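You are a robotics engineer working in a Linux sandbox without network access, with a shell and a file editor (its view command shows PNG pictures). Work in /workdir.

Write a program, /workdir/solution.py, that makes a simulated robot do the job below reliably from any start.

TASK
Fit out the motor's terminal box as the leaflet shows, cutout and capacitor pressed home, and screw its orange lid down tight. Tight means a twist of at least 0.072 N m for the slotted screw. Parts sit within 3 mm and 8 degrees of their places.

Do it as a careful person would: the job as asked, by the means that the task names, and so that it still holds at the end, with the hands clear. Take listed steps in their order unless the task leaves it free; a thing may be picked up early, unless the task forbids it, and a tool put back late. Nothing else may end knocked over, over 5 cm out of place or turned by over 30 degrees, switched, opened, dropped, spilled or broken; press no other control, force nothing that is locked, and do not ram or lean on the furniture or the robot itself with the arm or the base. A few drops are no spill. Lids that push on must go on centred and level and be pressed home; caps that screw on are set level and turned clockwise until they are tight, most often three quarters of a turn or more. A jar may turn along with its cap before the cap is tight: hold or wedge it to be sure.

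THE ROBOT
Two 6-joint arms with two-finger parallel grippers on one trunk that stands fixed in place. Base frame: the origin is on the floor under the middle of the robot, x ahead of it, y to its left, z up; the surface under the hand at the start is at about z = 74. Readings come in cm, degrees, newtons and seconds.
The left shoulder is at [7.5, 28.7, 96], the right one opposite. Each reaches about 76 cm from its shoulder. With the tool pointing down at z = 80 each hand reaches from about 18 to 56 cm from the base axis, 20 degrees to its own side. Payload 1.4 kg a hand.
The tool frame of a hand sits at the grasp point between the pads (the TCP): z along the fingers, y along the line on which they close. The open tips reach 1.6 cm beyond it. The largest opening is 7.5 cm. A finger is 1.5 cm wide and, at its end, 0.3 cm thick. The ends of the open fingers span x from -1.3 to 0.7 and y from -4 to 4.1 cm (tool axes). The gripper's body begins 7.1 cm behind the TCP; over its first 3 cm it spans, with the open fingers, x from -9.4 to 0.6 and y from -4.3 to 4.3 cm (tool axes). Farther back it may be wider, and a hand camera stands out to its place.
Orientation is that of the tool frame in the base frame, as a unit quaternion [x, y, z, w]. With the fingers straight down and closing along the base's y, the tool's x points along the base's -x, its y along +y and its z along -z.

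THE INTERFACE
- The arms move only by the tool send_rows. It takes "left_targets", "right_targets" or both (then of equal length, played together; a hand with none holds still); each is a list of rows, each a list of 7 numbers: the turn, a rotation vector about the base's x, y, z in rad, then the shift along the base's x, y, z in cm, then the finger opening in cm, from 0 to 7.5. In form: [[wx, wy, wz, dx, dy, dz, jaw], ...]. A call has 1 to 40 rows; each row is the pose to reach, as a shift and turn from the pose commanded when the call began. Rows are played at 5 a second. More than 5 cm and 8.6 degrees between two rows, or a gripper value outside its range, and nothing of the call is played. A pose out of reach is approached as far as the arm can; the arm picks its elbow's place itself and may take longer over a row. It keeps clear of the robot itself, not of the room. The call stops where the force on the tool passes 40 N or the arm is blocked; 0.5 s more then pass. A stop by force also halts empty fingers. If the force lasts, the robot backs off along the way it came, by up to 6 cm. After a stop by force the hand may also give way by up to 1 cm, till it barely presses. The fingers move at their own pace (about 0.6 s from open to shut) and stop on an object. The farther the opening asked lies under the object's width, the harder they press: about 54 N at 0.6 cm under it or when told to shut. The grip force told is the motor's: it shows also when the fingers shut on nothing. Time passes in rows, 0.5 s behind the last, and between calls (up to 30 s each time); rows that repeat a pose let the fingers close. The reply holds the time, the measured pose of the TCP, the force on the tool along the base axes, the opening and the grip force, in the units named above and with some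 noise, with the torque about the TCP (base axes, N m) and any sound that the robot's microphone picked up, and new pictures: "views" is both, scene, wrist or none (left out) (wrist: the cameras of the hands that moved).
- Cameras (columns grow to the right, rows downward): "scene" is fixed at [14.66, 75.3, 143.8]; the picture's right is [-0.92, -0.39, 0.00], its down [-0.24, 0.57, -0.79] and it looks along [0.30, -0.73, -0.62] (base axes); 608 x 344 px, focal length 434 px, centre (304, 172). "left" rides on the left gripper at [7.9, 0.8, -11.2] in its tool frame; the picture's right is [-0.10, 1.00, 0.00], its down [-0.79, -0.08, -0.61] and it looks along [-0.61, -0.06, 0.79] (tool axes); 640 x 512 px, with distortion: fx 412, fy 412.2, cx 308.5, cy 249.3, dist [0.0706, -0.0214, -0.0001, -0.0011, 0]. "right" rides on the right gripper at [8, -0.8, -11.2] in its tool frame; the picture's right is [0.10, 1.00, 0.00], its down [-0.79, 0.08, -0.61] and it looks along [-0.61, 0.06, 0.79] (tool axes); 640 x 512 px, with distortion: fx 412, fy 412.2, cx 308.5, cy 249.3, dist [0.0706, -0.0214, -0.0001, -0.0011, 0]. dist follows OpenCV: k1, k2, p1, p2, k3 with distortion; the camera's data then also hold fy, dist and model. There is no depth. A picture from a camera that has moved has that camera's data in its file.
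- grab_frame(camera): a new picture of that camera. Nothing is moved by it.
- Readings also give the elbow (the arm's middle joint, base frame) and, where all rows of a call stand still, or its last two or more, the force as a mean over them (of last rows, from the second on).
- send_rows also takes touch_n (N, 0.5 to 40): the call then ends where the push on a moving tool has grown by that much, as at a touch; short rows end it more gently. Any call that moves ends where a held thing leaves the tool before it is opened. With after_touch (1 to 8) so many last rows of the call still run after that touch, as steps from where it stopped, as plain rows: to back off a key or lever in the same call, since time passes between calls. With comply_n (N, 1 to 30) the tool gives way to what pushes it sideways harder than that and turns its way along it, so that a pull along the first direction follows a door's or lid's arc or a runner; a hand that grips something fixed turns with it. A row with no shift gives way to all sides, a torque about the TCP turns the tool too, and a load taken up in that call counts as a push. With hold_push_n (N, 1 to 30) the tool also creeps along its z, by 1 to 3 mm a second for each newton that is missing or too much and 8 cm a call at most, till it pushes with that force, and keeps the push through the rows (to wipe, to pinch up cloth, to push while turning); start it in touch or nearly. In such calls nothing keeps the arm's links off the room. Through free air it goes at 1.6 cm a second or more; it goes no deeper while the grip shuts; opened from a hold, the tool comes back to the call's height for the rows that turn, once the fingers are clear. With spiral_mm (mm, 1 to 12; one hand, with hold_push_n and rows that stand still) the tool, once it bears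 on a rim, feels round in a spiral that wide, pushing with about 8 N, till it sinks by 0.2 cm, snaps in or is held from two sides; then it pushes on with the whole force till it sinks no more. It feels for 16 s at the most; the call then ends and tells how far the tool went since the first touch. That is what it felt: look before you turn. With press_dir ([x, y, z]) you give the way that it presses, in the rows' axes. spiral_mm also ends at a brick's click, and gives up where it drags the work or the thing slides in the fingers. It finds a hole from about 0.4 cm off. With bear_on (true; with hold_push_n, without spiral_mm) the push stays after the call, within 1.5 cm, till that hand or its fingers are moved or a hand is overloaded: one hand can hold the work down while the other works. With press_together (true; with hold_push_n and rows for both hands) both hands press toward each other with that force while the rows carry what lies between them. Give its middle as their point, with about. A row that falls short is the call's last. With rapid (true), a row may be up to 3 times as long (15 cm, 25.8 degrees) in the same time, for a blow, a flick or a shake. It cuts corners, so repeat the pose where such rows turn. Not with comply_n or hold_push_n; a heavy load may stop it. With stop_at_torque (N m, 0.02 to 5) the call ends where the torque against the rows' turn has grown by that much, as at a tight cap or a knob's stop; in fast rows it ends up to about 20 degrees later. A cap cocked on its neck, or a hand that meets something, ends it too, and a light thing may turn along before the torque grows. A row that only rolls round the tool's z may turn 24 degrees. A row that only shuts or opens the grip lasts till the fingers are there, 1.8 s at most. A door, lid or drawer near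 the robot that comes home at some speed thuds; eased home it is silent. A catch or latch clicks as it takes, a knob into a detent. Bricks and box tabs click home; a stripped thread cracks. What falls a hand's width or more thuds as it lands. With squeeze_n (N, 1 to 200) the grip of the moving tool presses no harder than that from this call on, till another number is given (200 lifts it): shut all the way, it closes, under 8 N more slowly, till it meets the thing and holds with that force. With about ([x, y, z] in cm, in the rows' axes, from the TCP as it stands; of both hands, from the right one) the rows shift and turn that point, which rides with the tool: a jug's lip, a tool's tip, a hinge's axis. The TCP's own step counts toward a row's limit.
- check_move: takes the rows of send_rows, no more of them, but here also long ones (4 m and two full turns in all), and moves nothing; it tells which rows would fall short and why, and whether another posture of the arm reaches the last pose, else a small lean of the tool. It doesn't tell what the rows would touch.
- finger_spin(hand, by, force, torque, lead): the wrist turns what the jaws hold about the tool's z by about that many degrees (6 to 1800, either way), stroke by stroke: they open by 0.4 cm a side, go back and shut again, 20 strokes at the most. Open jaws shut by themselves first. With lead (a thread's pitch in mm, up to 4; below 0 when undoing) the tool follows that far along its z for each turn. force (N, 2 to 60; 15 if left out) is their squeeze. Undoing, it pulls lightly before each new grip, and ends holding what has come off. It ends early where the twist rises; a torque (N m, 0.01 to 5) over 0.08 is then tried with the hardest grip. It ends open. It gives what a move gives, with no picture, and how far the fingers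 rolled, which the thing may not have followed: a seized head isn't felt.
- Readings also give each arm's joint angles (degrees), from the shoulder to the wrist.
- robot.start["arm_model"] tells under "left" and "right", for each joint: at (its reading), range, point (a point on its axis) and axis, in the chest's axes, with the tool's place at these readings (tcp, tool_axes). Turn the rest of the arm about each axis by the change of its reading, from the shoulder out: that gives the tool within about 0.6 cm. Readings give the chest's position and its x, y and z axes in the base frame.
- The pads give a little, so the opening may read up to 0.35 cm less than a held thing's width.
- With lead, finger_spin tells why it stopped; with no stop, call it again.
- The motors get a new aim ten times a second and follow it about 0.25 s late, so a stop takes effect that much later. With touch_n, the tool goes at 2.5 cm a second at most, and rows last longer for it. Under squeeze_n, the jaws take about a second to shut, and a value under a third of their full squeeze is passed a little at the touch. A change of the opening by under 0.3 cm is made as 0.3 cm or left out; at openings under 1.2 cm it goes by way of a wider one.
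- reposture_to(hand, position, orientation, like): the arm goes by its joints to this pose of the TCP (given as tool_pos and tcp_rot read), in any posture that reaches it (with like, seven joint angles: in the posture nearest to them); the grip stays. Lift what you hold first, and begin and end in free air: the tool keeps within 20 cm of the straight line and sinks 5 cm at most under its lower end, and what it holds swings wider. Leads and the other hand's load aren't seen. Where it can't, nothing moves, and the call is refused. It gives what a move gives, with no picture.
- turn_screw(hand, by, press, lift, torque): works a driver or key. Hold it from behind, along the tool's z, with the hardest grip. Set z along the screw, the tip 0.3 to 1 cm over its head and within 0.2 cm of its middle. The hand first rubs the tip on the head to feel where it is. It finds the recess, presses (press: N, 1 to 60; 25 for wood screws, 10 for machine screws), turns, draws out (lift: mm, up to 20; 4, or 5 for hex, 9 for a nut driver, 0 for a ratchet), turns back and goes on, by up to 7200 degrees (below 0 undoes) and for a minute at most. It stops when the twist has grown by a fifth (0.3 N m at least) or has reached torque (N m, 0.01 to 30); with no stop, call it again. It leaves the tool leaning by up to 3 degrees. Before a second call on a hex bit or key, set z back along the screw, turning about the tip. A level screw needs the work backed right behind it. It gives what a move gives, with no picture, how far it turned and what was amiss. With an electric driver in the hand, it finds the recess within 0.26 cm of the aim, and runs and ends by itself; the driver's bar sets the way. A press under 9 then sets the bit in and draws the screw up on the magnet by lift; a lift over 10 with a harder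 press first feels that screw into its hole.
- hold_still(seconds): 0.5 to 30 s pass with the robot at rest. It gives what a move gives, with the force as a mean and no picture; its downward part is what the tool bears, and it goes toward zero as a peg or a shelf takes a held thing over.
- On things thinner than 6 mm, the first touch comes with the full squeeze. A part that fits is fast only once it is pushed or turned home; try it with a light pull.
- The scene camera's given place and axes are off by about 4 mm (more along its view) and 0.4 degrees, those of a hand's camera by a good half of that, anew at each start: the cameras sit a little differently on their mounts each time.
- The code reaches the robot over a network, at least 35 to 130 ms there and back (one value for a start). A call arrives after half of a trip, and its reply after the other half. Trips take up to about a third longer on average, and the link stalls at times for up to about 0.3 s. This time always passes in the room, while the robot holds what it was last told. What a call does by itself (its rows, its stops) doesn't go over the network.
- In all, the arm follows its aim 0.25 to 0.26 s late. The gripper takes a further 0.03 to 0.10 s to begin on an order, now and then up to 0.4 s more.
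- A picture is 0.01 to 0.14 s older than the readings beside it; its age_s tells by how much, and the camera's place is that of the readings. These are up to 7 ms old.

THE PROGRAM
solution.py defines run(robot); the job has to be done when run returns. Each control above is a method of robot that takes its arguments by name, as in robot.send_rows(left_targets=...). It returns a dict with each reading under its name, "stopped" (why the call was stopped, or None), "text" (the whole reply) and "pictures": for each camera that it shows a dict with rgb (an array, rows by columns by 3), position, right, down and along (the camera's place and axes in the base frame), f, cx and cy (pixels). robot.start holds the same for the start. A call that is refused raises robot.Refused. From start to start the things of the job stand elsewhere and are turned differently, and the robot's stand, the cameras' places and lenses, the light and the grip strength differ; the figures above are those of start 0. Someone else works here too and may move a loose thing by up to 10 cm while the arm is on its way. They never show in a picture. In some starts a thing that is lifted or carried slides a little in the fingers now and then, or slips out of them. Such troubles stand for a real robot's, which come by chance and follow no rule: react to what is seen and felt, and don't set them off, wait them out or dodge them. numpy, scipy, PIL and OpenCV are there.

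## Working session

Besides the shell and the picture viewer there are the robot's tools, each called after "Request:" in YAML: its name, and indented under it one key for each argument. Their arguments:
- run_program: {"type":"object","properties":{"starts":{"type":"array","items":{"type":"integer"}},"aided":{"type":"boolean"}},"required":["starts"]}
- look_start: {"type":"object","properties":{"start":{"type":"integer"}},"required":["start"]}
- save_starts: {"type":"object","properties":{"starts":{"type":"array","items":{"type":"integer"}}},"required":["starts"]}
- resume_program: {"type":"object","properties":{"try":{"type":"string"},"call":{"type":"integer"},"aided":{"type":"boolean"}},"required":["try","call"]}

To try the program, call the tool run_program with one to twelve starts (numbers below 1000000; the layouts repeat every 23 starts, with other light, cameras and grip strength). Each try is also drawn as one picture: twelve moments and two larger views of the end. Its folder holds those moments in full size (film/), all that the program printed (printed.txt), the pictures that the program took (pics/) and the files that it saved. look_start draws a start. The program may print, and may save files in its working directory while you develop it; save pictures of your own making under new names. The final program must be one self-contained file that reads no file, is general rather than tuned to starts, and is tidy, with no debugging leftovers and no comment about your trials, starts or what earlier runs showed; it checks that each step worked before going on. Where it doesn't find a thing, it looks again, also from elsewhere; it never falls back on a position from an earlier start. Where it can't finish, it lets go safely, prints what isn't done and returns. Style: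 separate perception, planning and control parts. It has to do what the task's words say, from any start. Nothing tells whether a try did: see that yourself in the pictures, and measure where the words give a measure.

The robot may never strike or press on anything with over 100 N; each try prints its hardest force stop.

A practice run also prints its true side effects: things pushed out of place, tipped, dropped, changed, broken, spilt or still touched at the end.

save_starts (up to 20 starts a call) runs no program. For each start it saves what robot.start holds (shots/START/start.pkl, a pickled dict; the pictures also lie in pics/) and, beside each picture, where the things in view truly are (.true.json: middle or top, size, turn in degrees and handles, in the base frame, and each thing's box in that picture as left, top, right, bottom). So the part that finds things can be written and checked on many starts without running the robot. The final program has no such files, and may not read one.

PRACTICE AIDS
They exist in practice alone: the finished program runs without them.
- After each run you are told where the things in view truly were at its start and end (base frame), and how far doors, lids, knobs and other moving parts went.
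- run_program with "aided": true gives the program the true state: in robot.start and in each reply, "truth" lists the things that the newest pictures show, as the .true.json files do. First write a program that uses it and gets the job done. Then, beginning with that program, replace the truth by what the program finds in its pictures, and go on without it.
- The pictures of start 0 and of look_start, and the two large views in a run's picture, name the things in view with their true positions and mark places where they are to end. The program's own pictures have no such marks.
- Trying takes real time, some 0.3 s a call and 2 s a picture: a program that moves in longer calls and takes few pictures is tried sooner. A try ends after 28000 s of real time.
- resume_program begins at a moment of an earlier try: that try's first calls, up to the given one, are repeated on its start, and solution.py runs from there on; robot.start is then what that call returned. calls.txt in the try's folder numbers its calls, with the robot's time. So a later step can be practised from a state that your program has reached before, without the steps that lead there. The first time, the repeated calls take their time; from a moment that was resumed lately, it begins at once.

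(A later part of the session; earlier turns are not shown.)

```bash
cd /workdir; cat src/50_control.py src/60_job.py
```

```text
# ======================================================================================
# Control of one arm. Poses and postures are true ones: the readings corrected by the calibration.
# ======================================================================================

PLAY = np.radians(1.1)


class Trouble(Exception):
    """A step went wrong in a way that looking again and starting over may mend."""


class Stopped(Trouble):
    """The robot ended a call early."""


class Missing(Trouble):
    """A part was not found, or something else is wrong that starting over will not mend."""


class Hand:
    def __init__(self, robot, name):
        self.robot, self.name = robot, name
        self.told, self.arm, self.mount, self.wood = Arm(name), Arm(name), CAMERA_MOUNT[name], None
        self.snapped, self.anchored = False, True
        self.take(robot.start)
        self.command, self.lead = self.read.copy(), np.zeros(6)
        self.jaw = float(np.clip(self.opening, 0, FULL_OPENING))

    def take(self, reply):
        """Fuses the rounded joint angles and the rounded tool pose of a reply."""
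        name, side = self.name, 1 if self.name == "left" else -1
        angles = np.radians(reply[name + "_joint angles"])[[0, 1, 3, 4, 5, 6]]
        joints = (angles - (0, 0, 0, 0, np.pi / 2, 0)) * (-side, 1, 1, 1, side, side)
        tool = frame(Rotation.from_quat(reply[name + "_tcp_rot"]).as_matrix(), reply[name + "_tool_pos"])
        model = self.told.forward(joints)
        miss = np.r_[log_rot(tool[:3, :3] @ model[:3, :3].T), tool[:3, 3] - model[:3, 3], np.zeros(6)]
        scale = np.r_[[1e-3] * 3, [7e-3] * 3, [6e-4] * 6]
        rows = np.vstack([self.told.jacobian(joints), np.eye(6)]) / scale[:, None]
        self.read = joints + np.linalg.lstsq(rows, miss / scale, rcond=None)[0]
        self.opening, self.force = reply[name + "_opening"], np.array(reply[name + "_force"])
        self.reply = reply

    @property
    def posture(self):
        return self.read + self.arm.error(self.read)

    @property
    def pose(self):
        return self.arm.forward(self.posture)

    def play(self, commands, jaws, **options):
        """Plays one row for each command (joint angles as they are read)."""
        origin, tools = self.told.forward(self.command), self.told.forward(np.array(commands))
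        rows = np.c_[log_rot(tools[:, :3, :3] @ origin[:3, :3].T), tools[:, :3, 3] - origin[:3, 3], jaws]
        try:
            self.take(self.robot.send_rows(**{self.name + "_targets": rows.tolist()}, **options))
        except self.robot.Refused as refusal:
            raise Stopped(f"a move was refused ({refusal})") from refusal
        self.command, self.jaw = commands[-1], jaws[-1]
        self.snapped |= "snap" in self.reply["text"] or "click" in self.reply["text"]
        if self.reply["stopped"] or "out of reach" in self.reply["text"]:
            reason = self.reply["stopped"] or f"a pose was out of the {self.name} arm's reach"
            self.anchor()
            raise Stopped(reason)

    def anchor(self):
        """Commands the pose that is read. Rows count from the commanded pose, which a stop leaves unknown."""
        self.command, self.lead, self.anchored = self.read.copy(), np.zeros(6), False
        tool = self.told.forward(self.command)
        pose = {"position": tool[:3, 3].tolist(), "orientation": Rotation.from_matrix(tool[:3, :3]).as_quat().tolist()}
        with contextlib.suppress(self.robot.Refused):
            self.take(self.robot.reposture_to(hand=self.name, like=list(self.reply[self.name + "_joint angles"]), **pose))
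            self.anchored = not self.reply["stopped"]

    def send(self, commands, pace=1.0, **options):
        """Goes through commands, split into rows of a length that the robot takes."""
        rows, last = [], self.command
        for command in commands:
            probe = self.told.forward(last + (command - last) * np.linspace(0, 1, 9)[:, None])
            length = np.linalg.norm(np.diff(probe[:, :3, 3], axis=0), axis=1).max() * 8 / 3.5
            turn = max(angle_between(probe[:-1], probe[1:]).max() * 8 / 8.0, np.degrees(np.abs(command - last).max()) / 9.0)
            count = int(max(length, turn) / pace) + 1
            rows += [last + (command - last) * k / count for k in range(1, count + 1)]
            last = command
        for first in range(0, len(rows), 20):
            self.play(rows[first : first + 20], [self.jaw] * len(rows[first : first + 20]), **options)

    def rest(self, rows=2):
        self.send([self.command] * rows)

    def follow(self, postures, pace=1.0, **options):
        self.send([q - self.arm.error(q - self.arm.offsets) + self.lead for q in postures], pace, **options)

    def reach(self, pose, pace=0.5, **options):
        """Goes straight to a pose."""
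        here = self.pose
        turn, way = log_rot(pose[:3, :3] @ here[:3, :3].T), pose[:3, 3] - here[:3, 3]
        count = int(max(np.linalg.norm(way) / 3.0, np.degrees(np.linalg.norm(turn)) / 6.0) / pace) + 1
        shares = np.arange(1, count + 1) / count
        poses = np.array([frame(exp_rot(s * turn) @ here[:3, :3], here[:3, 3] + s * way) for s in shares])
        self.follow(self.arm.solve(poses), **options)

    def settle(self, pose, tolerance=(0.08, 0.08, 0.2), tries=4, point=(0, 0, TIP_Z)):
        """Goes to a pose in free air and corrects the command till the arm has come to rest close to it."""
        goal = self.arm.solve(pose)
        for _ in range(tries):
            self.reach(pose)
            miss = (apply(pose, [point]) - apply(self.pose, [point]))[0]
            if np.all(np.abs(miss) < tolerance) and angle_between(pose, self.pose) < 1.0:
                return True
            self.lead = np.clip(self.lead + 0.7 * (goal - self.posture), -0.08, 0.08)
        return False

    def dip(self, pose, high, low):
        """Rises to one height over a pose and comes straight down to another. Every joint comes in from the same
        side each time, so that friction and play shift the landing by the same amount."""
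        line = self.arm.solve(np.array([shift(z=z) @ pose for z in np.linspace(high, low, int((high - low) / 0.25) + 2)]))
        way = (line[0] - line[-1]) / (high - low)
        aside = np.where(way > 0, 1, -1) * np.maximum(PLAY - 0.7 * np.abs(way), 0) * (1, 0.3, 0, 0, 1, 1)
        self.lead = np.zeros(6)
        self.follow([line[0], line[0] + aside, line[0] + aside, line[0] + 0.3 * aside, line[0], *line, line[-1]])

    def land(self, pose, high, low, tries=6):
        """Dips over a pose till the readings say that the tool is right above it; returns the pose commanded."""
        command = pose
        for count in range(tries):
            self.dip(command, high, low)
            miss = twist(inverse(self.pose) @ shift(z=low) @ pose)
            if np.linalg.norm(miss * (6, 6, 6, 1, 1, 0.4)) < 0.05 + 0.015 * count:
                break
            command = command @ from_twist(miss / (1 + 0.3 * count))
        return command

    def bear(self, pose, point, newtons, rows=2):
        """Pushes straight down at a point: each joint is commanded on by as much as it gives under that load."""
        posture = self.arm.solve(pose)
        self.follow([posture + self.arm.give(posture, point, newtons)] * rows, 0.5)

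    def ease(self):
        """Takes back whatever the arm presses with."""
        self.lead = np.zeros(6)
        self.follow([self.posture], 0.5)

    def set_jaw(self, opening, squeeze=200):
        self.jaw = float(np.clip(opening, 0, FULL_OPENING))
        self.send([self.command], squeeze_n=squeeze)

    def look(self):
        view = View(self.robot.grab_frame(camera=self.name)["pictures"][self.name])
        view.read = self.told.solve(view.pose @ inverse(CAMERA_MOUNT[self.name]))
        view.hand, view.opening = self.name, self.opening
        return self.place(view)

    def place(self, view):
        """Gives one of this hand's views the camera pose that the present calibration implies."""
        view.tool = self.arm.forward(view.read + self.arm.error(view.read))
        view.pose, view.wood = view.tool @ self.mount, self.wood
        view.blind = view.paint(finger_shape(view.opening, np.vstack([FINGER, FINGER_ROOT[1:]])), view.tool, 3)
        view.blind[BODY_ROW:] = True
        return view


# ======================================================================================
# The job.
# ======================================================================================

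PARKED = {"left": np.radians([50, -25, 105, 70, 0, 0]), "right": np.radians([-50, -25, 105, 70, 0, 0])}
ABOVE_ALL = TABLE_Z + 22
HARDEST_PRESS, TIGHT_TORQUE, STROKE_PRESS = 37, 0.12, 0.25


class Workcell:
    """The two arms and all that is known about the bench; moves the arms through free air and looks."""

    def __init__(self, robot):
        self.robot, self.rng = robot, np.random.default_rng(0)
        self.hands = {name: Hand(robot, name) for name in HANDS}
        self.usable, self.out = list(self.hands.values()), list(self.hands.values())
        self.box, self.clutter, self.scene = None, None, None
        self.loose, self.placed, self.views, self.sightings = [], [], [], {}
        self.load, self.lost = None, []

    def space(self, hand, without=None, planned=True):
        """The room for a hand, with the other arm parked or, if not planned ahead, where it is."""
        other = next(h for h in self.hands.values() if h is not hand)
        things = arm_obstacles(other.arm, PARKED[other.name] if planned else other.posture, FULL_OPENING)
        if self.box is not None:
            things += motor_obstacles(self.box)
        if self.clutter is None:
            return Space(hand.arm, things, ABOVE_ALL)
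        things += [o for part, seat in self.placed for o in part_obstacles(part, self.box @ seat)]
        things += [o for thing in self.loose if thing is not without for o in part_obstacles(thing.part, thing.pose)]
        return Space(hand.arm, things + [self.clutter])

    def drive(self, hand, posture):
        if not hand.anchored:
            hand.anchor()
        balls = hand_balls(hand.name, max(hand.jaw, hand.opening))
        if self.load and self.load.hand is hand:
            balls = np.vstack([balls, carried_balls(self.load.part, self.load.grip)])
        path = plan_path(self.space(hand, planned=False), hand.posture, posture, balls, self.rng)
        if path is None:
            raise Trouble(f"no free path for the {hand.name} arm")
        hand.lead = np.zeros(6)
        hand.follow([*path[1:], posture, posture, posture])

    def park(self, hand):
        if hand in self.out:
            self.drive(hand, PARKED[hand.name])
            self.out.remove(hand)

    def travel(self, hand, posture):
        """Moves a hand to a posture, with the other one out of the way."""
        for other in [h for h in self.out if h is not hand]:
            self.park(other)
        self.out = [hand]
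        self.drive(hand, posture)

    def visit(self, hand, postures):
        """Takes a picture from each of the postures that can be reached."""
        hand.jaw, views = FULL_OPENING, []
        for posture in tour(postures, hand.posture):
            try:
                self.travel(hand, posture)
            except Trouble:
                continue
            views.append(hand.look())
        return views

    def view_box(self, hand, count):
        space, middle = self.space(hand), self.box[:3, 3] - Z
        for distances in ((21, 32), (30, 45)):
            postures, cost = viewpoints(space, middle, distances, self.rng, 55, keep=1500)
            if len(postures) > 10:
                break
        used = [view.read for view, fit in self.sightings.items() if fit and view.hand == hand.name]
        self.views += self.visit(hand, spread_out(postures, cost, count, used))

    def calibrate(self):
        """Fits both arms' models and the box's pose to all pictures so far."""
        for hand in self.hands.values():
            own = [view for view in self.views if view.hand == hand.name]
            if len(own) > 2:
                hand.mount = find_mount(own[-12:])
        for view in self.views:
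            if view not in self.sightings:
                fit = sight_box(self.hands[view.hand].place(view))
                self.sightings[view] = fit and Fit(inverse(view.pose) @ fit.pose, fit.information)
        seen = {view: fit for view, fit in self.sightings.items() if fit}
        if not seen:
            raise Trouble("the terminal box is not where it was seen")
        poses = np.array([view.pose @ fit.pose for view, fit in seen.items()])
        apart = np.linalg.norm(poses[:, None, :3, 3] - poses[:, :3, 3], axis=2) + angle_between(poses[:, None], poses) / 3
        middle = int(apart.sum(1).argmin())
        seen = dict(item for item, near in zip(seen.items(), apart[middle] < 12) if near)
        self.box = frame(rz(heading(poses[middle, :3, 0])), (*poses[middle, :2, 3], RIM_Z))
        rows = [(view.hand, view.read, self.hands[view.hand].mount @ fit.pose, fit) for view, fit in seen.items()]
        arms, self.box, misses = calibrate(rows, self.box)
        for hand in self.hands.values():
            hand.arm = arms[hand.name]
            hand.wood = wood_colour([view for view in self.views if view.hand == hand.name], self.box)
        for view in self.views:
            self.hands[view.hand].place(view)
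        good = [row[0] for row, miss in zip(rows, misses) if miss < 6]
        self.usable = [hand for hand in self.hands.values() if good.count(hand.name) > 1]
        return misses

    def find_box(self):
        """Looks for the box with the scene camera and, if that doesn't show it, with the hands' cameras."""
        self.scene = View(self.robot.grab_frame(camera="scene")["pictures"]["scene"])
        score, pose = max((search_box(v) for v in (self.scene, View(self.robot.start["pictures"]["scene"]))), key=first)
        for bearing in (0, -35, 35, -70, 70):
            for hand in self.hands.values():
                if score > 0.45:
                    self.box = pose
                    return
                self.views += self.visit(hand, [np.radians([bearing, -15, 85, 70, 0, 0])])
                score, pose = search_box(self.views[-1])
        raise Trouble("the terminal box was not found")

    def bench_points(self, spacing=4.0, radius=44.0):
        steps = np.arange(-radius, radius + 1, spacing)
        points = np.array([(x, y, 0) for x in steps for y in steps if np.hypot(x, y) < radius])
        points += (*self.box[:2, 3], TABLE_Z)
        reach = np.min([np.linalg.norm(points[:, :2] - base[:2], axis=1) for base in ARM_BASE.values()], 0)
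        return points[(reach < 78) & (points[:, 0] > -15)]

    def lenses(self):
        return {view.hand: view for view in self.views if view.opening > FULL_OPENING - 0.5}

    def survey(self):
        for hand in self.hands.values():
            self.park(hand)
        self.find_box()
        for hand in self.hands.values():
            self.view_box(hand, 5)
        self.calibrate()
        spaces = [self.space(hand) for hand in self.usable]
        sweep = plan_sweep(spaces, self.lenses(), self.views, self.bench_points(), self.box, self.rng)
        for hand in sorted(self.usable, key=lambda h: h not in self.out):
            self.views += self.visit(hand, sweep[hand.name])
        self.calibrate()

    def map_bench(self, wanted):
        self.clutter, self.loose = Clutter(self.box), []
        self.take_stock(self.study(self.views), wanted)

    def study(self, views):
        """Enters pictures into the map, and returns the groups of spots that they show."""
        spots = []
        for view in views:
            self.clutter.carve(view)
            spots += find_spots(view, self.box)
        self.clutter.rebuild()
        return group_spots([spot for spot in spots if self.clutter.on_top(spot.place)])

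    def take_stock(self, groups, wanted):
        found = assign([g for g in groups if not any(thing.shows_as(g[0]) for thing in self.loose)], wanted, self.box)
        for thing in found:
            self.clutter.explained[thing] = self.clutter.footprint(thing.part.shape, thing.pose)
        self.clutter.rebuild()
        self.loose += found
        return found

    def look_at(self, place, distance, earlier=(), along=None, steepest=50.0, show=None):
        """A picture of a place from a side unlike those of earlier ones. If possible it is taken along a level
        direction, either way, and shows some given points past the fingers."""

        def judge(lens, cameras):
            sights = unit(place - cameras[:, :3, 3])
            cost = sum(3 * np.exp(-8 * np.sum((sights - unit(place - view.pose[:3, 3])) ** 2, 1)) for view in earlier)
            if along is not None:
                cost -= 8 * np.minimum(np.abs(sights @ along), 0.9 * np.sin(np.radians(steepest)))
            if show is not None:
                cost += 8 * np.mean(~lens.sees(lens.lens(apply(inverse(cameras), show)), 10), 1)
            return cost

        for distances in ((distance, 1.3 * distance), (1.3 * distance, 2 * distance), (2 * distance, 2 * distance + 20)):
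            options = []
            for hand in self.usable:
                own = functools.partial(judge, self.lenses()[hand.name])
                postures, cost = viewpoints(self.space(hand), place, distances, self.rng, steepest, own)
                cost += 0.01 * np.linalg.norm((postures - hand.posture) * JOINT_REACH, axis=1) + 0.4 * (hand not in self.out)
                options += [(cost[k], hand, postures[k]) for k in np.argsort(cost)[:2]]
            for _, hand, posture in sorted(options, key=first):
                seen = self.visit(hand, [posture])
                if seen:
                    return seen[0]
        raise Trouble(f"no view of {np.round(place[:2])} can be had")

    def inspect(self, thing):
        """Looks at a loose part from close by till it is clear how it lies; returns whether it is still there."""
        part, views, spots, seen = thing.part, [], [], None
        if thing.on_box():
            return True
        for _ in range(4):
            along = thing.pose[:3, 1] if part is CAPACITOR else None
            views.append(self.look_at(thing.pose[:3, 3], max(17, 3.2 * part.radius), views, along))
            spots += [g[0] for g in self.study(views[-1:]) if thing.shows_as(g[0])]
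            seen = spots and recognise(sorted(spots, key=lambda spot: -spot.clearness), part, self.box)
            if seen and seen.score > 0.6 and seen.lead > (0.1 if part is CAPACITOR else 0.03):
                break
            if not seen and len(views) > 1:
                break
        if not seen or seen.score < 0.55:
            self.lose(thing)
            return False
        thing.rest, thing.pose = seen.rest, seen.pose
        return True

    def lose(self, thing):
        self.loose.remove(thing)
        self.lost.append(thing.pose[:3, 3])
        self.clutter.explained.pop(thing, None)
        self.clutter.rebuild()

    def search(self, part):
        """Looks for a part around the place where something was lost, and then all over the bench."""
        views = []
        while self.lost:
            place = np.array([*self.lost.pop()[:2], TABLE_Z])
            for _ in range(3):
                with contextlib.suppress(Trouble):
                    views.append(self.look_at(place, 28, views))
                if self.take_stock(self.study(views), [part]):
                    return
        sweep = plan_sweep([self.space(h) for h in self.usable], self.lenses(), views, self.bench_points(), self.box, self.rng)
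        for hand in sorted(self.usable, key=lambda h: h not in self.out):
            views += self.visit(hand, sweep[hand.name])
        self.take_stock(self.study(views), [part])

    def locate(self, part):
        """A loose part of this kind that has just been seen from close by."""
        for searches in range(3):
            if searches:
                self.search(part)
            for thing in sorted((t for t in self.loose if t.part is part), key=lambda t: -t.score):
                if self.inspect(thing):
                    return thing
        raise Missing(f"no {part.name} was found")
```

```bash
cd /workdir; cat src/70_fitting.py
```

```text
class Load:
    """A part in a hand: its grip is its pose in the tool's frame."""

    def __init__(self, hand, part, grip, width):
        self.hand, self.part, self.grip, self.width = hand, part, grip, width

    def felt(self):
        return -0.36 < self.hand.opening - self.width < 0.25

    def check(self, view, screens=(), least=2.0):
        """Makes sure that the part is still held; returns whether it has moved by more than least pixels."""
        fit = fit_held(view, self.part, self.grip, screens)
        if not self.felt() or fit.share < 0.45:
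            raise Trouble(f"the {self.part.name} is not in the fingers as it should be")
        before = view.tool @ self.grip
        ends = np.array([self.part.low, self.part.high])
        moved = np.abs(view.project(ends, fit.pose) - view.project(ends, before)).max() > least
        if moved:
            self.grip = inverse(view.tool) @ fit.pose
        return moved


class Site:
    """The box, or the lid once it is on, as one arm's camera last saw it, with the parts that are in it."""

    def __init__(self, hand, pose, placed):
        self.hand, self.pose = hand, pose
        self.shape = CLOSED_BOX if any(part is LID for part, _ in placed) else BOX
        self.parts = [(part.shape, seat) for part, seat in placed if self.shape is BOX or part is SCREW]

    def screens(self):
        return [(shape, self.pose @ seat) for shape, seat in self.parts + [(self.shape, np.eye(4))]]

    def sight(self, held=()):
        """Takes a picture and fits the site's pose to it; held lists shapes and their grips."""
        return self.fit_to(self.hand.look(), held)

    def fit_to(self, view, held=()):
        screens = self.screens()[:-1] + [(shape, view.tool @ grip) for shape, grip in held]
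        start = best_shift(view, self.shape, self.pose, 1.2, screens)
        self.fit = fit_shape(view, self.shape, start, belief(0.7, 0.5), (7, 5, 3, 2, 2), screens=screens)
        if self.fit.share < 0.45 or self.fit.count < 25:
            raise Trouble("the box does not look as expected")
        self.pose = self.fit.pose
        return view


class Approach:
    """A held part on its way to a seat. Offsets are those of its lowest point, in the site's axes."""

    def __init__(self, load, site, seat, rng):
        self.load, self.hand, self.site, self.seat, self.rng = load, load.hand, site, seat, rng
        self.seating, self.doubt = SEATINGS[load.part], None

    def tool(self, offset):
        return self.site.pose @ shift(*offset) @ self.seat @ inverse(self.load.grip)

    def offset(self):
        foot = [self.load.part.low * Z]
        return (apply(inverse(self.site.pose) @ self.hand.pose @ self.load.grip, foot) - apply(self.seat, foot))[0]

    def sight(self):
        view = self.site.sight([(self.load.part.shape, self.load.grip)])
        if self.load.check(view, self.site.screens()) or self.doubt is None:
            sight = unit((view.tool @ self.load.grip - view.pose)[:3, 3]) @ self.site.pose[:3, :3]
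            self.doubt = Doubt(sight, self.rng)

    def shake_in(self):
        """Pushes straight down on a part that is part of the way in, and rocks it a little."""
        for newtons in (3, 6):
            here = self.offset()
            for sway in (0.25 * X, -0.25 * X, 0.25 * Y, -0.25 * Y, 0 * Z):
                self.hand.bear(self.tool(here + sway - 0.3 * Z), (self.site.pose @ self.seat)[:3, 3], newtons, 1)
            if self.offset()[2] < self.seating.inside - 0.25:
                break
        self.sight()

    def find_way_in(self, tries=30):
        """Touches down lightly till the part sinks past the height at which a miss is stopped, correcting the
        command each time by a share of the miss that the camera saw. Returns the command for the seat."""
        seating, entry = self.seating, max(self.seating.ledges)
        self.hand.reach(self.tool((0, 0, entry + 0.7)), 0.3)
        self.sight()
        aim, doubt = np.zeros(3), None
        for count in range(tries):
            if doubt is not self.doubt:
                doubt, command, since = self.doubt, self.tool(aim), count
            command[2, 3] = self.tool(aim)[2, 3]
            self.hand.dip(command, *((entry + 0.7, seating.trial) if count > since else (entry + 1, entry + 0.5)))
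            self.sight()
            if seating.inside <= (self.offset() - aim)[2] < entry - 0.2:
                self.shake_in()
            last, miss = aim, self.offset() - aim
            if miss[2] < seating.inside and abs(miss[1]) < seating.slack * (1 + count / 10):
                return command
            if miss[2] >= seating.inside and count > since:
                self.doubt.stopped_at(self.offset(), seating.ledges)
                aim = self.doubt.aim(self.rng)
            command[:3, 3] += self.site.pose[:3, :3] @ (aim - last - max(0.4, 1 / (1 + 0.4 * (count - since))) * miss)
        raise Trouble(f"the {self.load.part.name} does not go in")

    def lower(self, command):
        """Lowers the part that has found its way in, and pushes on it."""
        if self.seating.push:
            heights = np.arange(self.seating.trial, -0.1, -0.3)
            self.hand.follow([self.hand.arm.solve(shift(z=z) @ command) for z in (*heights, -0.1)])
        for newtons in np.arange(3, self.seating.push + 1, 3):
            if not self.hand.snapped:
                self.hand.bear(shift(z=-0.1) @ command, (self.site.pose @ self.seat)[:3, 3], newtons)
        self.hand.ease()

    def go_in(self, space):
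        self.sight()
        self.lower(self.find_way_in())


class Covering(Approach):
    """The lid on its way onto the box. It hides the box, which is therefore sighted from beside it."""

    def lookouts(self, space):
        """Offsets at which the box is in sight: on both sides of it where the arm can get there."""
        offsets = np.array([(x, 0, self.seating.above) for x in (-5.5, 5.5, -4, 4)])
        tools = np.array([self.tool(offset) for offset in offsets])
        cost = sum(space.work_cost(shift(z=z) @ tools, self.load.width) for z in (0, 1))
        if not np.isfinite(cost).any():
            raise Trouble("the box cannot be seen past the lid")
        return offsets[np.isfinite(cost)][:2]

    def aim_from(self, lookouts):
        poses = []
        for offset in lookouts:
            self.hand.reach(self.tool(offset + Z))
            self.hand.dip(self.tool(offset), 1, 0)
            self.sight()
            poses.append(self.site.pose)
        self.site.pose = poses[0] @ from_twist(twist(inverse(poses[0]) @ poses[-1]) / 2)
        self.hand.reach(self.tool(self.seating.above * Z))

    def hover(self):
        """The command that brings the lid right over the box, as it lies in the fingers after that."""
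        for _ in range(4):
            command = self.hand.land(self.tool(0 * Z), 1.7, 0.9)
            if not self.load.check(self.hand.look()):
                return command
        raise Trouble("the lid keeps sliding in the fingers")

    def set_on(self, command):
        """Lowers the lid till its lips are between the walls, and a little to one side if they land on these."""
        asides, aim = itertools.cycle((0.1, -0.1, 0.2, -0.2, 0.0)), 0.0
        for count in range(14):
            self.hand.dip(command, 1.5, self.seating.trial)
            x, y, z = self.offset()
            inside = z < self.seating.inside + 0.005 * count
            if inside and abs(y) < self.seating.slack * (1 + count / 6):
                return
            aim = x if inside else next(asides) if abs(x - aim) < 0.06 else aim
            command = shift(*self.site.pose[:3, :3] @ (0.7 * (aim - x), -0.7 * y, 0)) @ command
        raise Trouble("the lid does not go onto the box")

    def go_in(self, space):
        self.load.check(self.hand.look())
        self.aim_from(self.lookouts(space))
        self.set_on(self.hover())


class Driver:
    """Turns one screw home with the fingertips, stroke by stroke."""

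    def __init__(self, site, hole, tools):
        self.site, self.hand, self.hole, self.tools = site, site.hand, hole, tools
        self.commands, self.sure = None, 0

    def miss(self):
        """How far the fingertips are from where a stroke begins."""
        return (apply(self.hand.pose, [TIP_Z * Z]) - apply(self.site.pose @ self.tools[0], [TIP_Z * Z]))[0]

    def take_hold(self):
        """Comes down around the head and shuts the fingers on it; the camera checks the first landings."""
        hand = self.hand
        for count in range(8):
            hand.dip(self.commands[0], STROKE_LIFT, -STROKE_PRESS)
            if self.sure < 2 or np.linalg.norm(self.miss()[:2]) > 0.15:
                self.site.sight()
                miss = self.miss()
                self.commands[:, :2, 3] -= (0.8 if count == self.sure == 0 else 0.5) * miss[:2]
                self.commands[:, 2, 3] = (self.site.pose @ self.tools)[:, 2, 3]
                self.sure = self.sure + 1 if np.linalg.norm(miss[:2]) < 0.12 else 0
                if np.linalg.norm(miss[:2]) > 0.2:
                    continue
            hand.set_jaw(0)
            if 0.6 < hand.opening < 1.1:
                return
            self.sure = 0
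            hand.set_jaw(STROKE_OPENING)
        raise Trouble("a screw's head cannot be gripped")

    def stroke(self):
        """One turn and the way back; returns the degrees turned and whether the twist ended the turn."""
        hand, tight = self.hand, False
        self.take_hold()
        postures = hand.arm.solve(shift(z=-STROKE_PRESS) @ self.commands)
        try:
            hand.follow([*postures[1:], postures[-1]], stop_at_torque=TIGHT_TORQUE)
        except Stopped as stop:
            tight, self.sure = "torque" in str(stop), min(self.sure, 1)
        reached = int(np.argmin(np.linalg.norm(postures - hand.posture, axis=1)))
        turned, held = 5.0 * reached, hand.opening > 0.6
        hand.set_jaw(STROKE_OPENING)
        hand.follow(hand.arm.solve(shift(z=STROKE_LIFT) @ self.commands[[reached, *range(reached, -1, -1)]]))
        return turned * held, tight and held and turned < 45

    def tighten(self, degrees):
        """Strokes till the twist has stopped two of them in a row; False if these degrees don't lead to that."""
        self.site.sight()
        self.commands, stops = self.site.pose @ self.tools, 0
        while degrees > 0 and stops < 2:
            turned, tight = self.stroke()
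            degrees, stops = degrees - max(turned, 30), stops + 1 if tight else 0
        return stops == 2


class Fitter(Workcell):
    """Takes the parts from the bench and puts them into their places."""

    def touch_down(self, hand, thing, grasp):
        """Sets the open fingertips on the bench, which tells how far away that is, and then around a thing."""
        command = thing.pose @ grasp
        for count in range(6):
            hand.dip(command, 1.5, -0.6)
            pose = find_at_fingertips(hand.look(), thing)
            if pose is None:
                break
            thing.pose, miss = pose, (pose @ grasp - hand.pose)[:2, 3]
            if np.linalg.norm(miss) < 0.1 + 0.03 * count:
                return
            command = frame((pose @ grasp)[:3, :3], (*(command[:2, 3] + miss / (1 + 0.3 * count)), (pose @ grasp)[2, 3]))
        raise Trouble(f"the fingers do not get around the {thing.part.name}")

    def pick(self, thing, move):
        hand, part = self.hands[move.hand], thing.part
        hand.jaw = move.opening
        self.travel(hand, hand.arm.solve(shift(z=BENCH_RISE) @ thing.pose @ move.tool))
        pose = find_again(hand.look(), thing)
        if pose is None:
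            if thing.on_box():
                self.lose(thing)
            raise Trouble(f"the {part.name} is no longer where it was")
        thing.pose = pose
        if part is SCREW:
            self.touch_down(hand, thing, move.tool)
        else:
            hand.settle(shift(z=0.8) @ pose @ move.tool, (0.1, 0.1, 0.3), 3)
            hand.reach(pose @ move.tool, 0.3)
        self.load = self.pinch_askew(hand, thing, move) if move.askew else self.grip_squarely(hand, thing, move)
        if not self.load.felt():
            self.let_go(BENCH_RISE, BENCH_SPARE)
            raise Trouble(f"the fingers did not close on the {part.name} as they should")
        self.loose.remove(thing)
        hand.reach(shift(z=BENCH_RISE) @ hand.pose)
        hand.rest()
        if not move.askew:
            self.load.check(hand.look(), least=0.0)

    def grip_squarely(self, hand, thing, move):
        grip = move.grip.copy()
        grip[[0, 2], 3] = (inverse(hand.pose) @ thing.pose)[[0, 2], 3]
        hand.set_jaw(0)
        return Load(hand, thing.part, grip, move.width)

    def pinch_askew(self, hand, thing, move):
        """Shuts the jaws while the tool sinks, so that the lower finger stays down."""
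        posture = hand.arm.solve(shift(z=-move.sink - 0.3 * (thing.part is not LID)) @ hand.pose)
        hand.jaw = (move.opening + move.width) / 2
        hand.send([hand.command + posture - hand.posture], 0.2)
        hand.set_jaw(0)
        return Load(hand, thing.part, move.grip, max(hand.opening, 0.7))

    def let_go(self, rise, spare):
        hand, width = self.load.hand, max(self.load.width, self.load.hand.opening)
        hand.set_jaw(width + spare)
        self.load = None
        hand.reach(shift(z=rise) @ hand.pose, 0.3)
        hand.rest()

    def put_down(self, station):
        """Sets the held part down on the bench."""
        load, hand = self.load, self.load.hand
        self.travel(hand, hand.arm.solve(shift(z=station.rise) @ station.pose @ inverse(load.grip)))
        with contextlib.suppress(Trouble):
            load.check(hand.look())
        if not load.felt():
            raise Trouble(f"the {load.part.name} has slipped out of the fingers")
        hand.reach(shift(z=-0.7) @ station.pose @ inverse(load.grip), 0.15)
        hand.ease()
        rest = int(np.argmax([rest[2, :3] @ station.pose[2, :3] for rest in load.part.rests]))
        self.loose.append(Thing(load.part, rest, hand.pose @ load.grip))
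        self.let_go(station.rise, station.spare)

    def site(self, hand):
        return Site(hand, self.box, self.placed)

    def insert(self, station):
        """Sets the held part into its seat and lets go; returns the site as last seen, and the seat."""
        load, seating = self.load, SEATINGS[self.load.part]
        seat = shift(z=-seating.release) @ inverse(self.box) @ station.pose
        approach = (Covering if load.part is LID else Approach)(load, self.site(load.hand), seat, self.rng)
        self.travel(load.hand, load.hand.arm.solve(approach.tool(seating.above * Z)))
        load.hand.snapped = False
        approach.go_in(self.space(load.hand))
        self.let_go(station.rise, station.spare)
        return approach.site, seat

    def press_home(self, part, seat):
        """Presses on a part's top with the fingertips, harder and harder till it is heard to snap."""
        opening, sunk = (1.4, 0.25) if part is CAPACITOR else (0.0, 0.0)
        top = seat[:3, 3] + (part.high - sunk) * Z
        plan = plan_press([self.space(hand) for hand in self.usable], self.box @ shift(*top), HARDEST_PRESS, opening)
        if plan is None:
            raise Missing(f"the {part.name} cannot be reached for pressing")
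        hand, tool = self.hands[plan[0]], inverse(self.box) @ plan[1]
        hand.jaw, hand.snapped, site = opening, False, self.site(hand)
        self.travel(hand, hand.arm.solve(shift(z=3) @ self.box @ tool))
        site.sight()
        hand.settle(shift(z=0.9) @ site.pose @ tool, (0.08, 0.08, 0.2), 3)
        hand.reach(shift(z=-0.25) @ site.pose @ tool, 0.15)
        with contextlib.suppress(Stopped):
            for newtons in np.arange(4, HARDEST_PRESS + 1, 3):
                if not hand.snapped:
                    hand.bear(shift(z=-0.25) @ site.pose @ tool, apply(site.pose, [top])[0], newtons)
        hand.follow([hand.arm.solve(site.pose @ tool)], 0.5)
        hand.reach(shift(z=3) @ site.pose @ tool, 0.3)
        return hand.snapped

    def goals(self, part, seats):
        """The stations at which a part is let go over these seats."""
        seating, (spare, touch) = SEATINGS[part], {LID: (1.2, 0.1), SCREW: (0.7, 0.0)}.get(part, (0.5, 0.1))
        return [Station(self.box @ shift(z=seating.release) @ s, spare, seating.above - seating.release, touch) for s in seats]

    def plan(self, thing, goals):
        """The first move that brings a loose part towards one of the goals, or None."""
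        part, spaces = thing.part, [self.space(hand, thing) for hand in self.usable]
        stops = functools.partial(bench_stops, part, range(thing.rest + 1), spaces[0], self.clutter, self.box)
        moves = plan_moves(part, on_bench(part, thing.pose), goals, stops, spaces)
        return moves[0] if moves else plan_fetch(thing, stops(), spaces, self.rng)

    def next_move(self, thing, goals):
        """Plans a move. Where there is none, more looks clear the map, and then its margins are cut."""
        views = []
        for self.clutter.slack in (0.0, 0.0, 0.7, 1.5):
            move = self.plan(thing, goals)
            if move:
                return move
            views.append(self.look_at(thing.pose[:3, 3], 25, views))
            self.study(views[-1:])
        raise Missing(f"the {thing.part.name} lies where it cannot be gripped")

    def target(self, move, goals):
        """The goal that the held part can be brought to as it truly lies in the fingers, or None."""
        load = self.load
        if not move.final:
            return None
        if angle_between(load.grip, move.grip) < 5 and np.linalg.norm((load.grip - move.grip)[:3, 3]) < 0.3:
            return move.target
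        eased = [Station(goal.pose, goal.spare, goal.rise, goal.touch - 0.12) for goal in goals]
        return easiest_stop(eased, self.space(load.hand), load.grip, load.width)

    def set_aside(self):
        """Sets the held part down wherever that is easiest."""
        load, space = self.load, self.space(self.load.hand)
        stops = bench_stops(load.part, range(len(load.part.rests)), space, self.clutter, self.box)
        tight = [Station(stop.pose, 0.5, stop.rise, -0.3) for stop in stops]
        for options in (stops, tight, [any_way_up(stop, load.part, load.grip, load.width) for stop in stops]):
            stop = easiest_stop(options, space, load.grip, load.width)
            if stop:
                return self.put_down(stop)
        raise Missing(f"there is no room to set the {load.part.name} down")

    def recover(self):
        """After trouble: lifts the hand clear and, if it still holds a part, sets that down on the bench."""
        for hand in self.out:
            with contextlib.suppress(Stopped):
                if not self.load and hand.jaw < hand.opening - 0.3:
                    hand.set_jaw(hand.opening + 0.8)
                hand.lead = np.zeros(6)
                hand.reach(shift(z=np.clip(RIM_Z + 5 - hand.pose[2, 3], 0, 3)) @ hand.pose, 0.3)
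                hand.rest()
        if self.load and self.load.hand.opening > 0.25:
            self.set_aside()
        elif self.load:
            self.lost.append(self.load.hand.pose[:3, 3])
            self.load = None
```

```bash
cd /workdir; cat src/80_steps.py
```

```text
class Job(Fitter):
    """The leaflet's steps, each tried till it is seen to have worked."""

    def __init__(self, robot):
        super().__init__(robot)
        self.holes = [frame(pos=hole + LID_PLATE * Z) for hole in HOLES]

    def persist(self, step, tries=8):
        """Does a step, and starts it over after any trouble that may be mended."""
        for attempt in range(tries):
            try:
                if attempt:
                    self.recover()
                return step()
            except Trouble as trouble:
                if isinstance(trouble, Missing) or attempt == tries - 1:
                    raise
                print(f"Trying again: {trouble}.")
            finally:
                if self.clutter:
                    self.clutter.slack = 0.0

    def look_over(self):
        self.persist(self.survey, 3)
        self.map_bench(list(PARTS) + [SCREW] * (len(self.holes) - 1))

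    def bring(self, part, seats):
        """Fetches a part, if need be by way of other places on the bench, and sets it into one of the seats."""
        goals = self.goals(part, seats)
        for _ in range(5):
            thing = self.locate(part)
            move = self.next_move(thing, goals)
            self.pick(thing, move)
            goal = self.target(move, goals)
            if goal:
                return self.insert(goal)
            if move.final:
                self.set_aside()
            else:
                self.put_down(move.target)
        raise Trouble(f"the {part.name} does not get any nearer to its place")

    def sightings_of(self, place, distance, count=3, **wishes):
        """Pictures of a place in the box's frame from several sides, each with the site fitted to it."""
        views = []
        for _ in range(count):
            views.append(self.look_at(apply(self.box, [place])[0], distance, views, **wishes))
            site = self.site(self.hands[views[-1].hand])
            with contextlib.suppress(Trouble):
                yield site.fit_to(views[-1]), site

    def seated(self, part, site, seat):
        """The pose of a part in its seat's frame, from a picture by the hand that set it and then from elsewhere."""
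        for view, site in itertools.chain([(site.sight(), site)], self.sightings_of(seat[:3, 3], 18)):
            pose = find_seated(view, part, site.pose @ seat, site.screens())
            if pose is not None and np.linalg.norm((pose - site.pose @ seat)[:3, 3] * (1, 1, 0.7)) < 0.3:
                return inverse(site.pose @ seat) @ pose
        self.lost.append(self.box[:3, 3])
        raise Trouble(f"the {part.name} is not in its place")

    def install(self, part):
        site, seat = self.bring(part, part.seats)
        snapped = site.hand.snapped
        self.seated(part, site, seat)
        self.placed.append((part, seat))
        return seat, snapped

    def fit(self, part):
        seat, snapped = self.persist(functools.partial(self.install, part))

        def press():
            if not self.press_home(part, seat):
                raise Trouble(f"the {part.name} has not snapped home")

        if SEATINGS[part].snaps and not snapped:
            self.persist(press, 4)

    def lid_offset(self):
        """The lid's pose in the box's frame, seen from the side; None if no picture shows it on the box."""
        views = []
        for _ in range(4):
            views.append(self.look_at(self.box[:3, 3] - Z, 22, views, self.box[:3, 0], 72, apply(self.box, WALLS.points)))
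            offset = lid_on_box(views[-1], self.box)
            if offset is not None:
                return offset
        return None

    def cover(self):
        """Puts the lid on, and lifts and sets it again till its holes are over the box's."""
        aim = np.eye(4)
        for count in range(6):
            _, seat = self.bring(LID, [aim @ seat for seat in LID.seats])
            self.placed.append((LID, np.eye(4)))
            offset = self.lid_offset()
            if offset is not None and abs(offset[1, 3]) < LID_PLAY + 0.02 * count and offset[2, 3] < LID_LIP / 2:
                return
            self.placed.pop()
            self.loose.append(Thing(LID, 0, self.box))
            self.loose[-1].pose = self.box @ (np.eye(4) if offset is None else offset)
            aim = aim if offset is None or abs(offset[1, 3]) > 0.25 else shift(y=-0.7 * offset[1, 3]) @ aim
        raise Trouble("the lid does not sit squarely on the box")

    def screw_in(self, hole):
        """The entry of the screw that stands in a hole, among the placed parts; or None."""
        return next((p for p in self.placed if p[0] is SCREW and np.allclose(hole[:2, 3], p[1][:2, 3])), None)

    def start_screw(self):
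        free = [hole for hole in self.holes if not self.screw_in(hole)]
        site, seat = self.bring(SCREW, [hole @ turn for hole in free for turn in SCREW.seats])
        self.seated(SCREW, site, seat @ shift(z=SCREW_STANDS))
        self.placed.append((SCREW, seat @ shift(z=SCREW_STANDS)))

    def screw_height(self, hole):
        """How high a screw's head stands over the lid, seen from the side; None if no picture shows it."""
        for view, site in self.sightings_of(hole[:3, 3], 15, along=self.box[:3, 1], steepest=65):
            height = head_height(view, site.pose @ hole, site.screens())
            if height is not None:
                return height
        return None

    def tighten(self, hole):
        screw = self.screw_in(hole)
        if screw is None:
            raise Missing("there is no screw in this hole")
        others = [entry for entry in self.placed if entry is not screw]
        self.placed = others
        try:
            plan = plan_strokes([self.space(hand) for hand in self.usable], (self.box @ hole)[:3, 3])
            if plan is None:
                raise Missing("the screw cannot be reached for turning")
            hand = self.hands[plan[0]]
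            hand.jaw = STROKE_OPENING
            self.travel(hand, hand.arm.solve(shift(z=STROKE_LIFT + 1) @ plan[1][0]))
            tight = Driver(self.site(hand), hole, inverse(self.box) @ plan[1]).tighten(1.4 * SCREW_TURN)
            hand.reach(shift(z=1.5) @ hand.pose)
            height = self.screw_height(hole)
        finally:
            self.placed = others + [screw]
        if not tight or height is None or height > SCREW_SEATED + 0.15:
            raise Trouble("a screw is not yet tight on the lid")
        self.placed = others + [(SCREW, hole @ shift(z=SCREW_SEATED))]

    def steps(self):
        """Each step's name, the step, and whether the later ones depend on it."""
        yield "look over the bench", self.look_over, True
        for part in FITTINGS:
            yield f"fit the {part.name}", functools.partial(self.fit, part), True
        yield "put the lid on", functools.partial(self.persist, self.cover), True
        for number in range(len(self.holes)):
            yield f"set screw {number + 1}", functools.partial(self.persist, self.start_screw), False
        for number in (0, 3, 1, 2):
            turn = functools.partial(self.tighten, self.holes[number])
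            yield f"tighten the screw in hole {number + 1}", functools.partial(self.persist, turn, 4), False

    def withdraw(self):
        """Sets down what a hand still holds and takes both arms away from the work."""
        for step in (self.recover, *(functools.partial(self.park, hand) for hand in self.hands.values())):
            try:
                self.persist(step, 3)
            except Trouble as trouble:
                print(f"While withdrawing: {trouble}.")


def run(robot):
    job, undone, blocked = Job(robot), [], False
    for name, step, needed in job.steps():
        try:
            if not blocked:
                step()
                continue
        except Trouble as trouble:
            print(f"Could not {name}: {trouble}.")
            job.withdraw()
            blocked = needed or job.load is not None
        undone.append(name)
    job.withdraw()
    print("Not done: " + "; ".join(undone) + "." if undone else "The box is fitted out and its lid is screwed down.")
```

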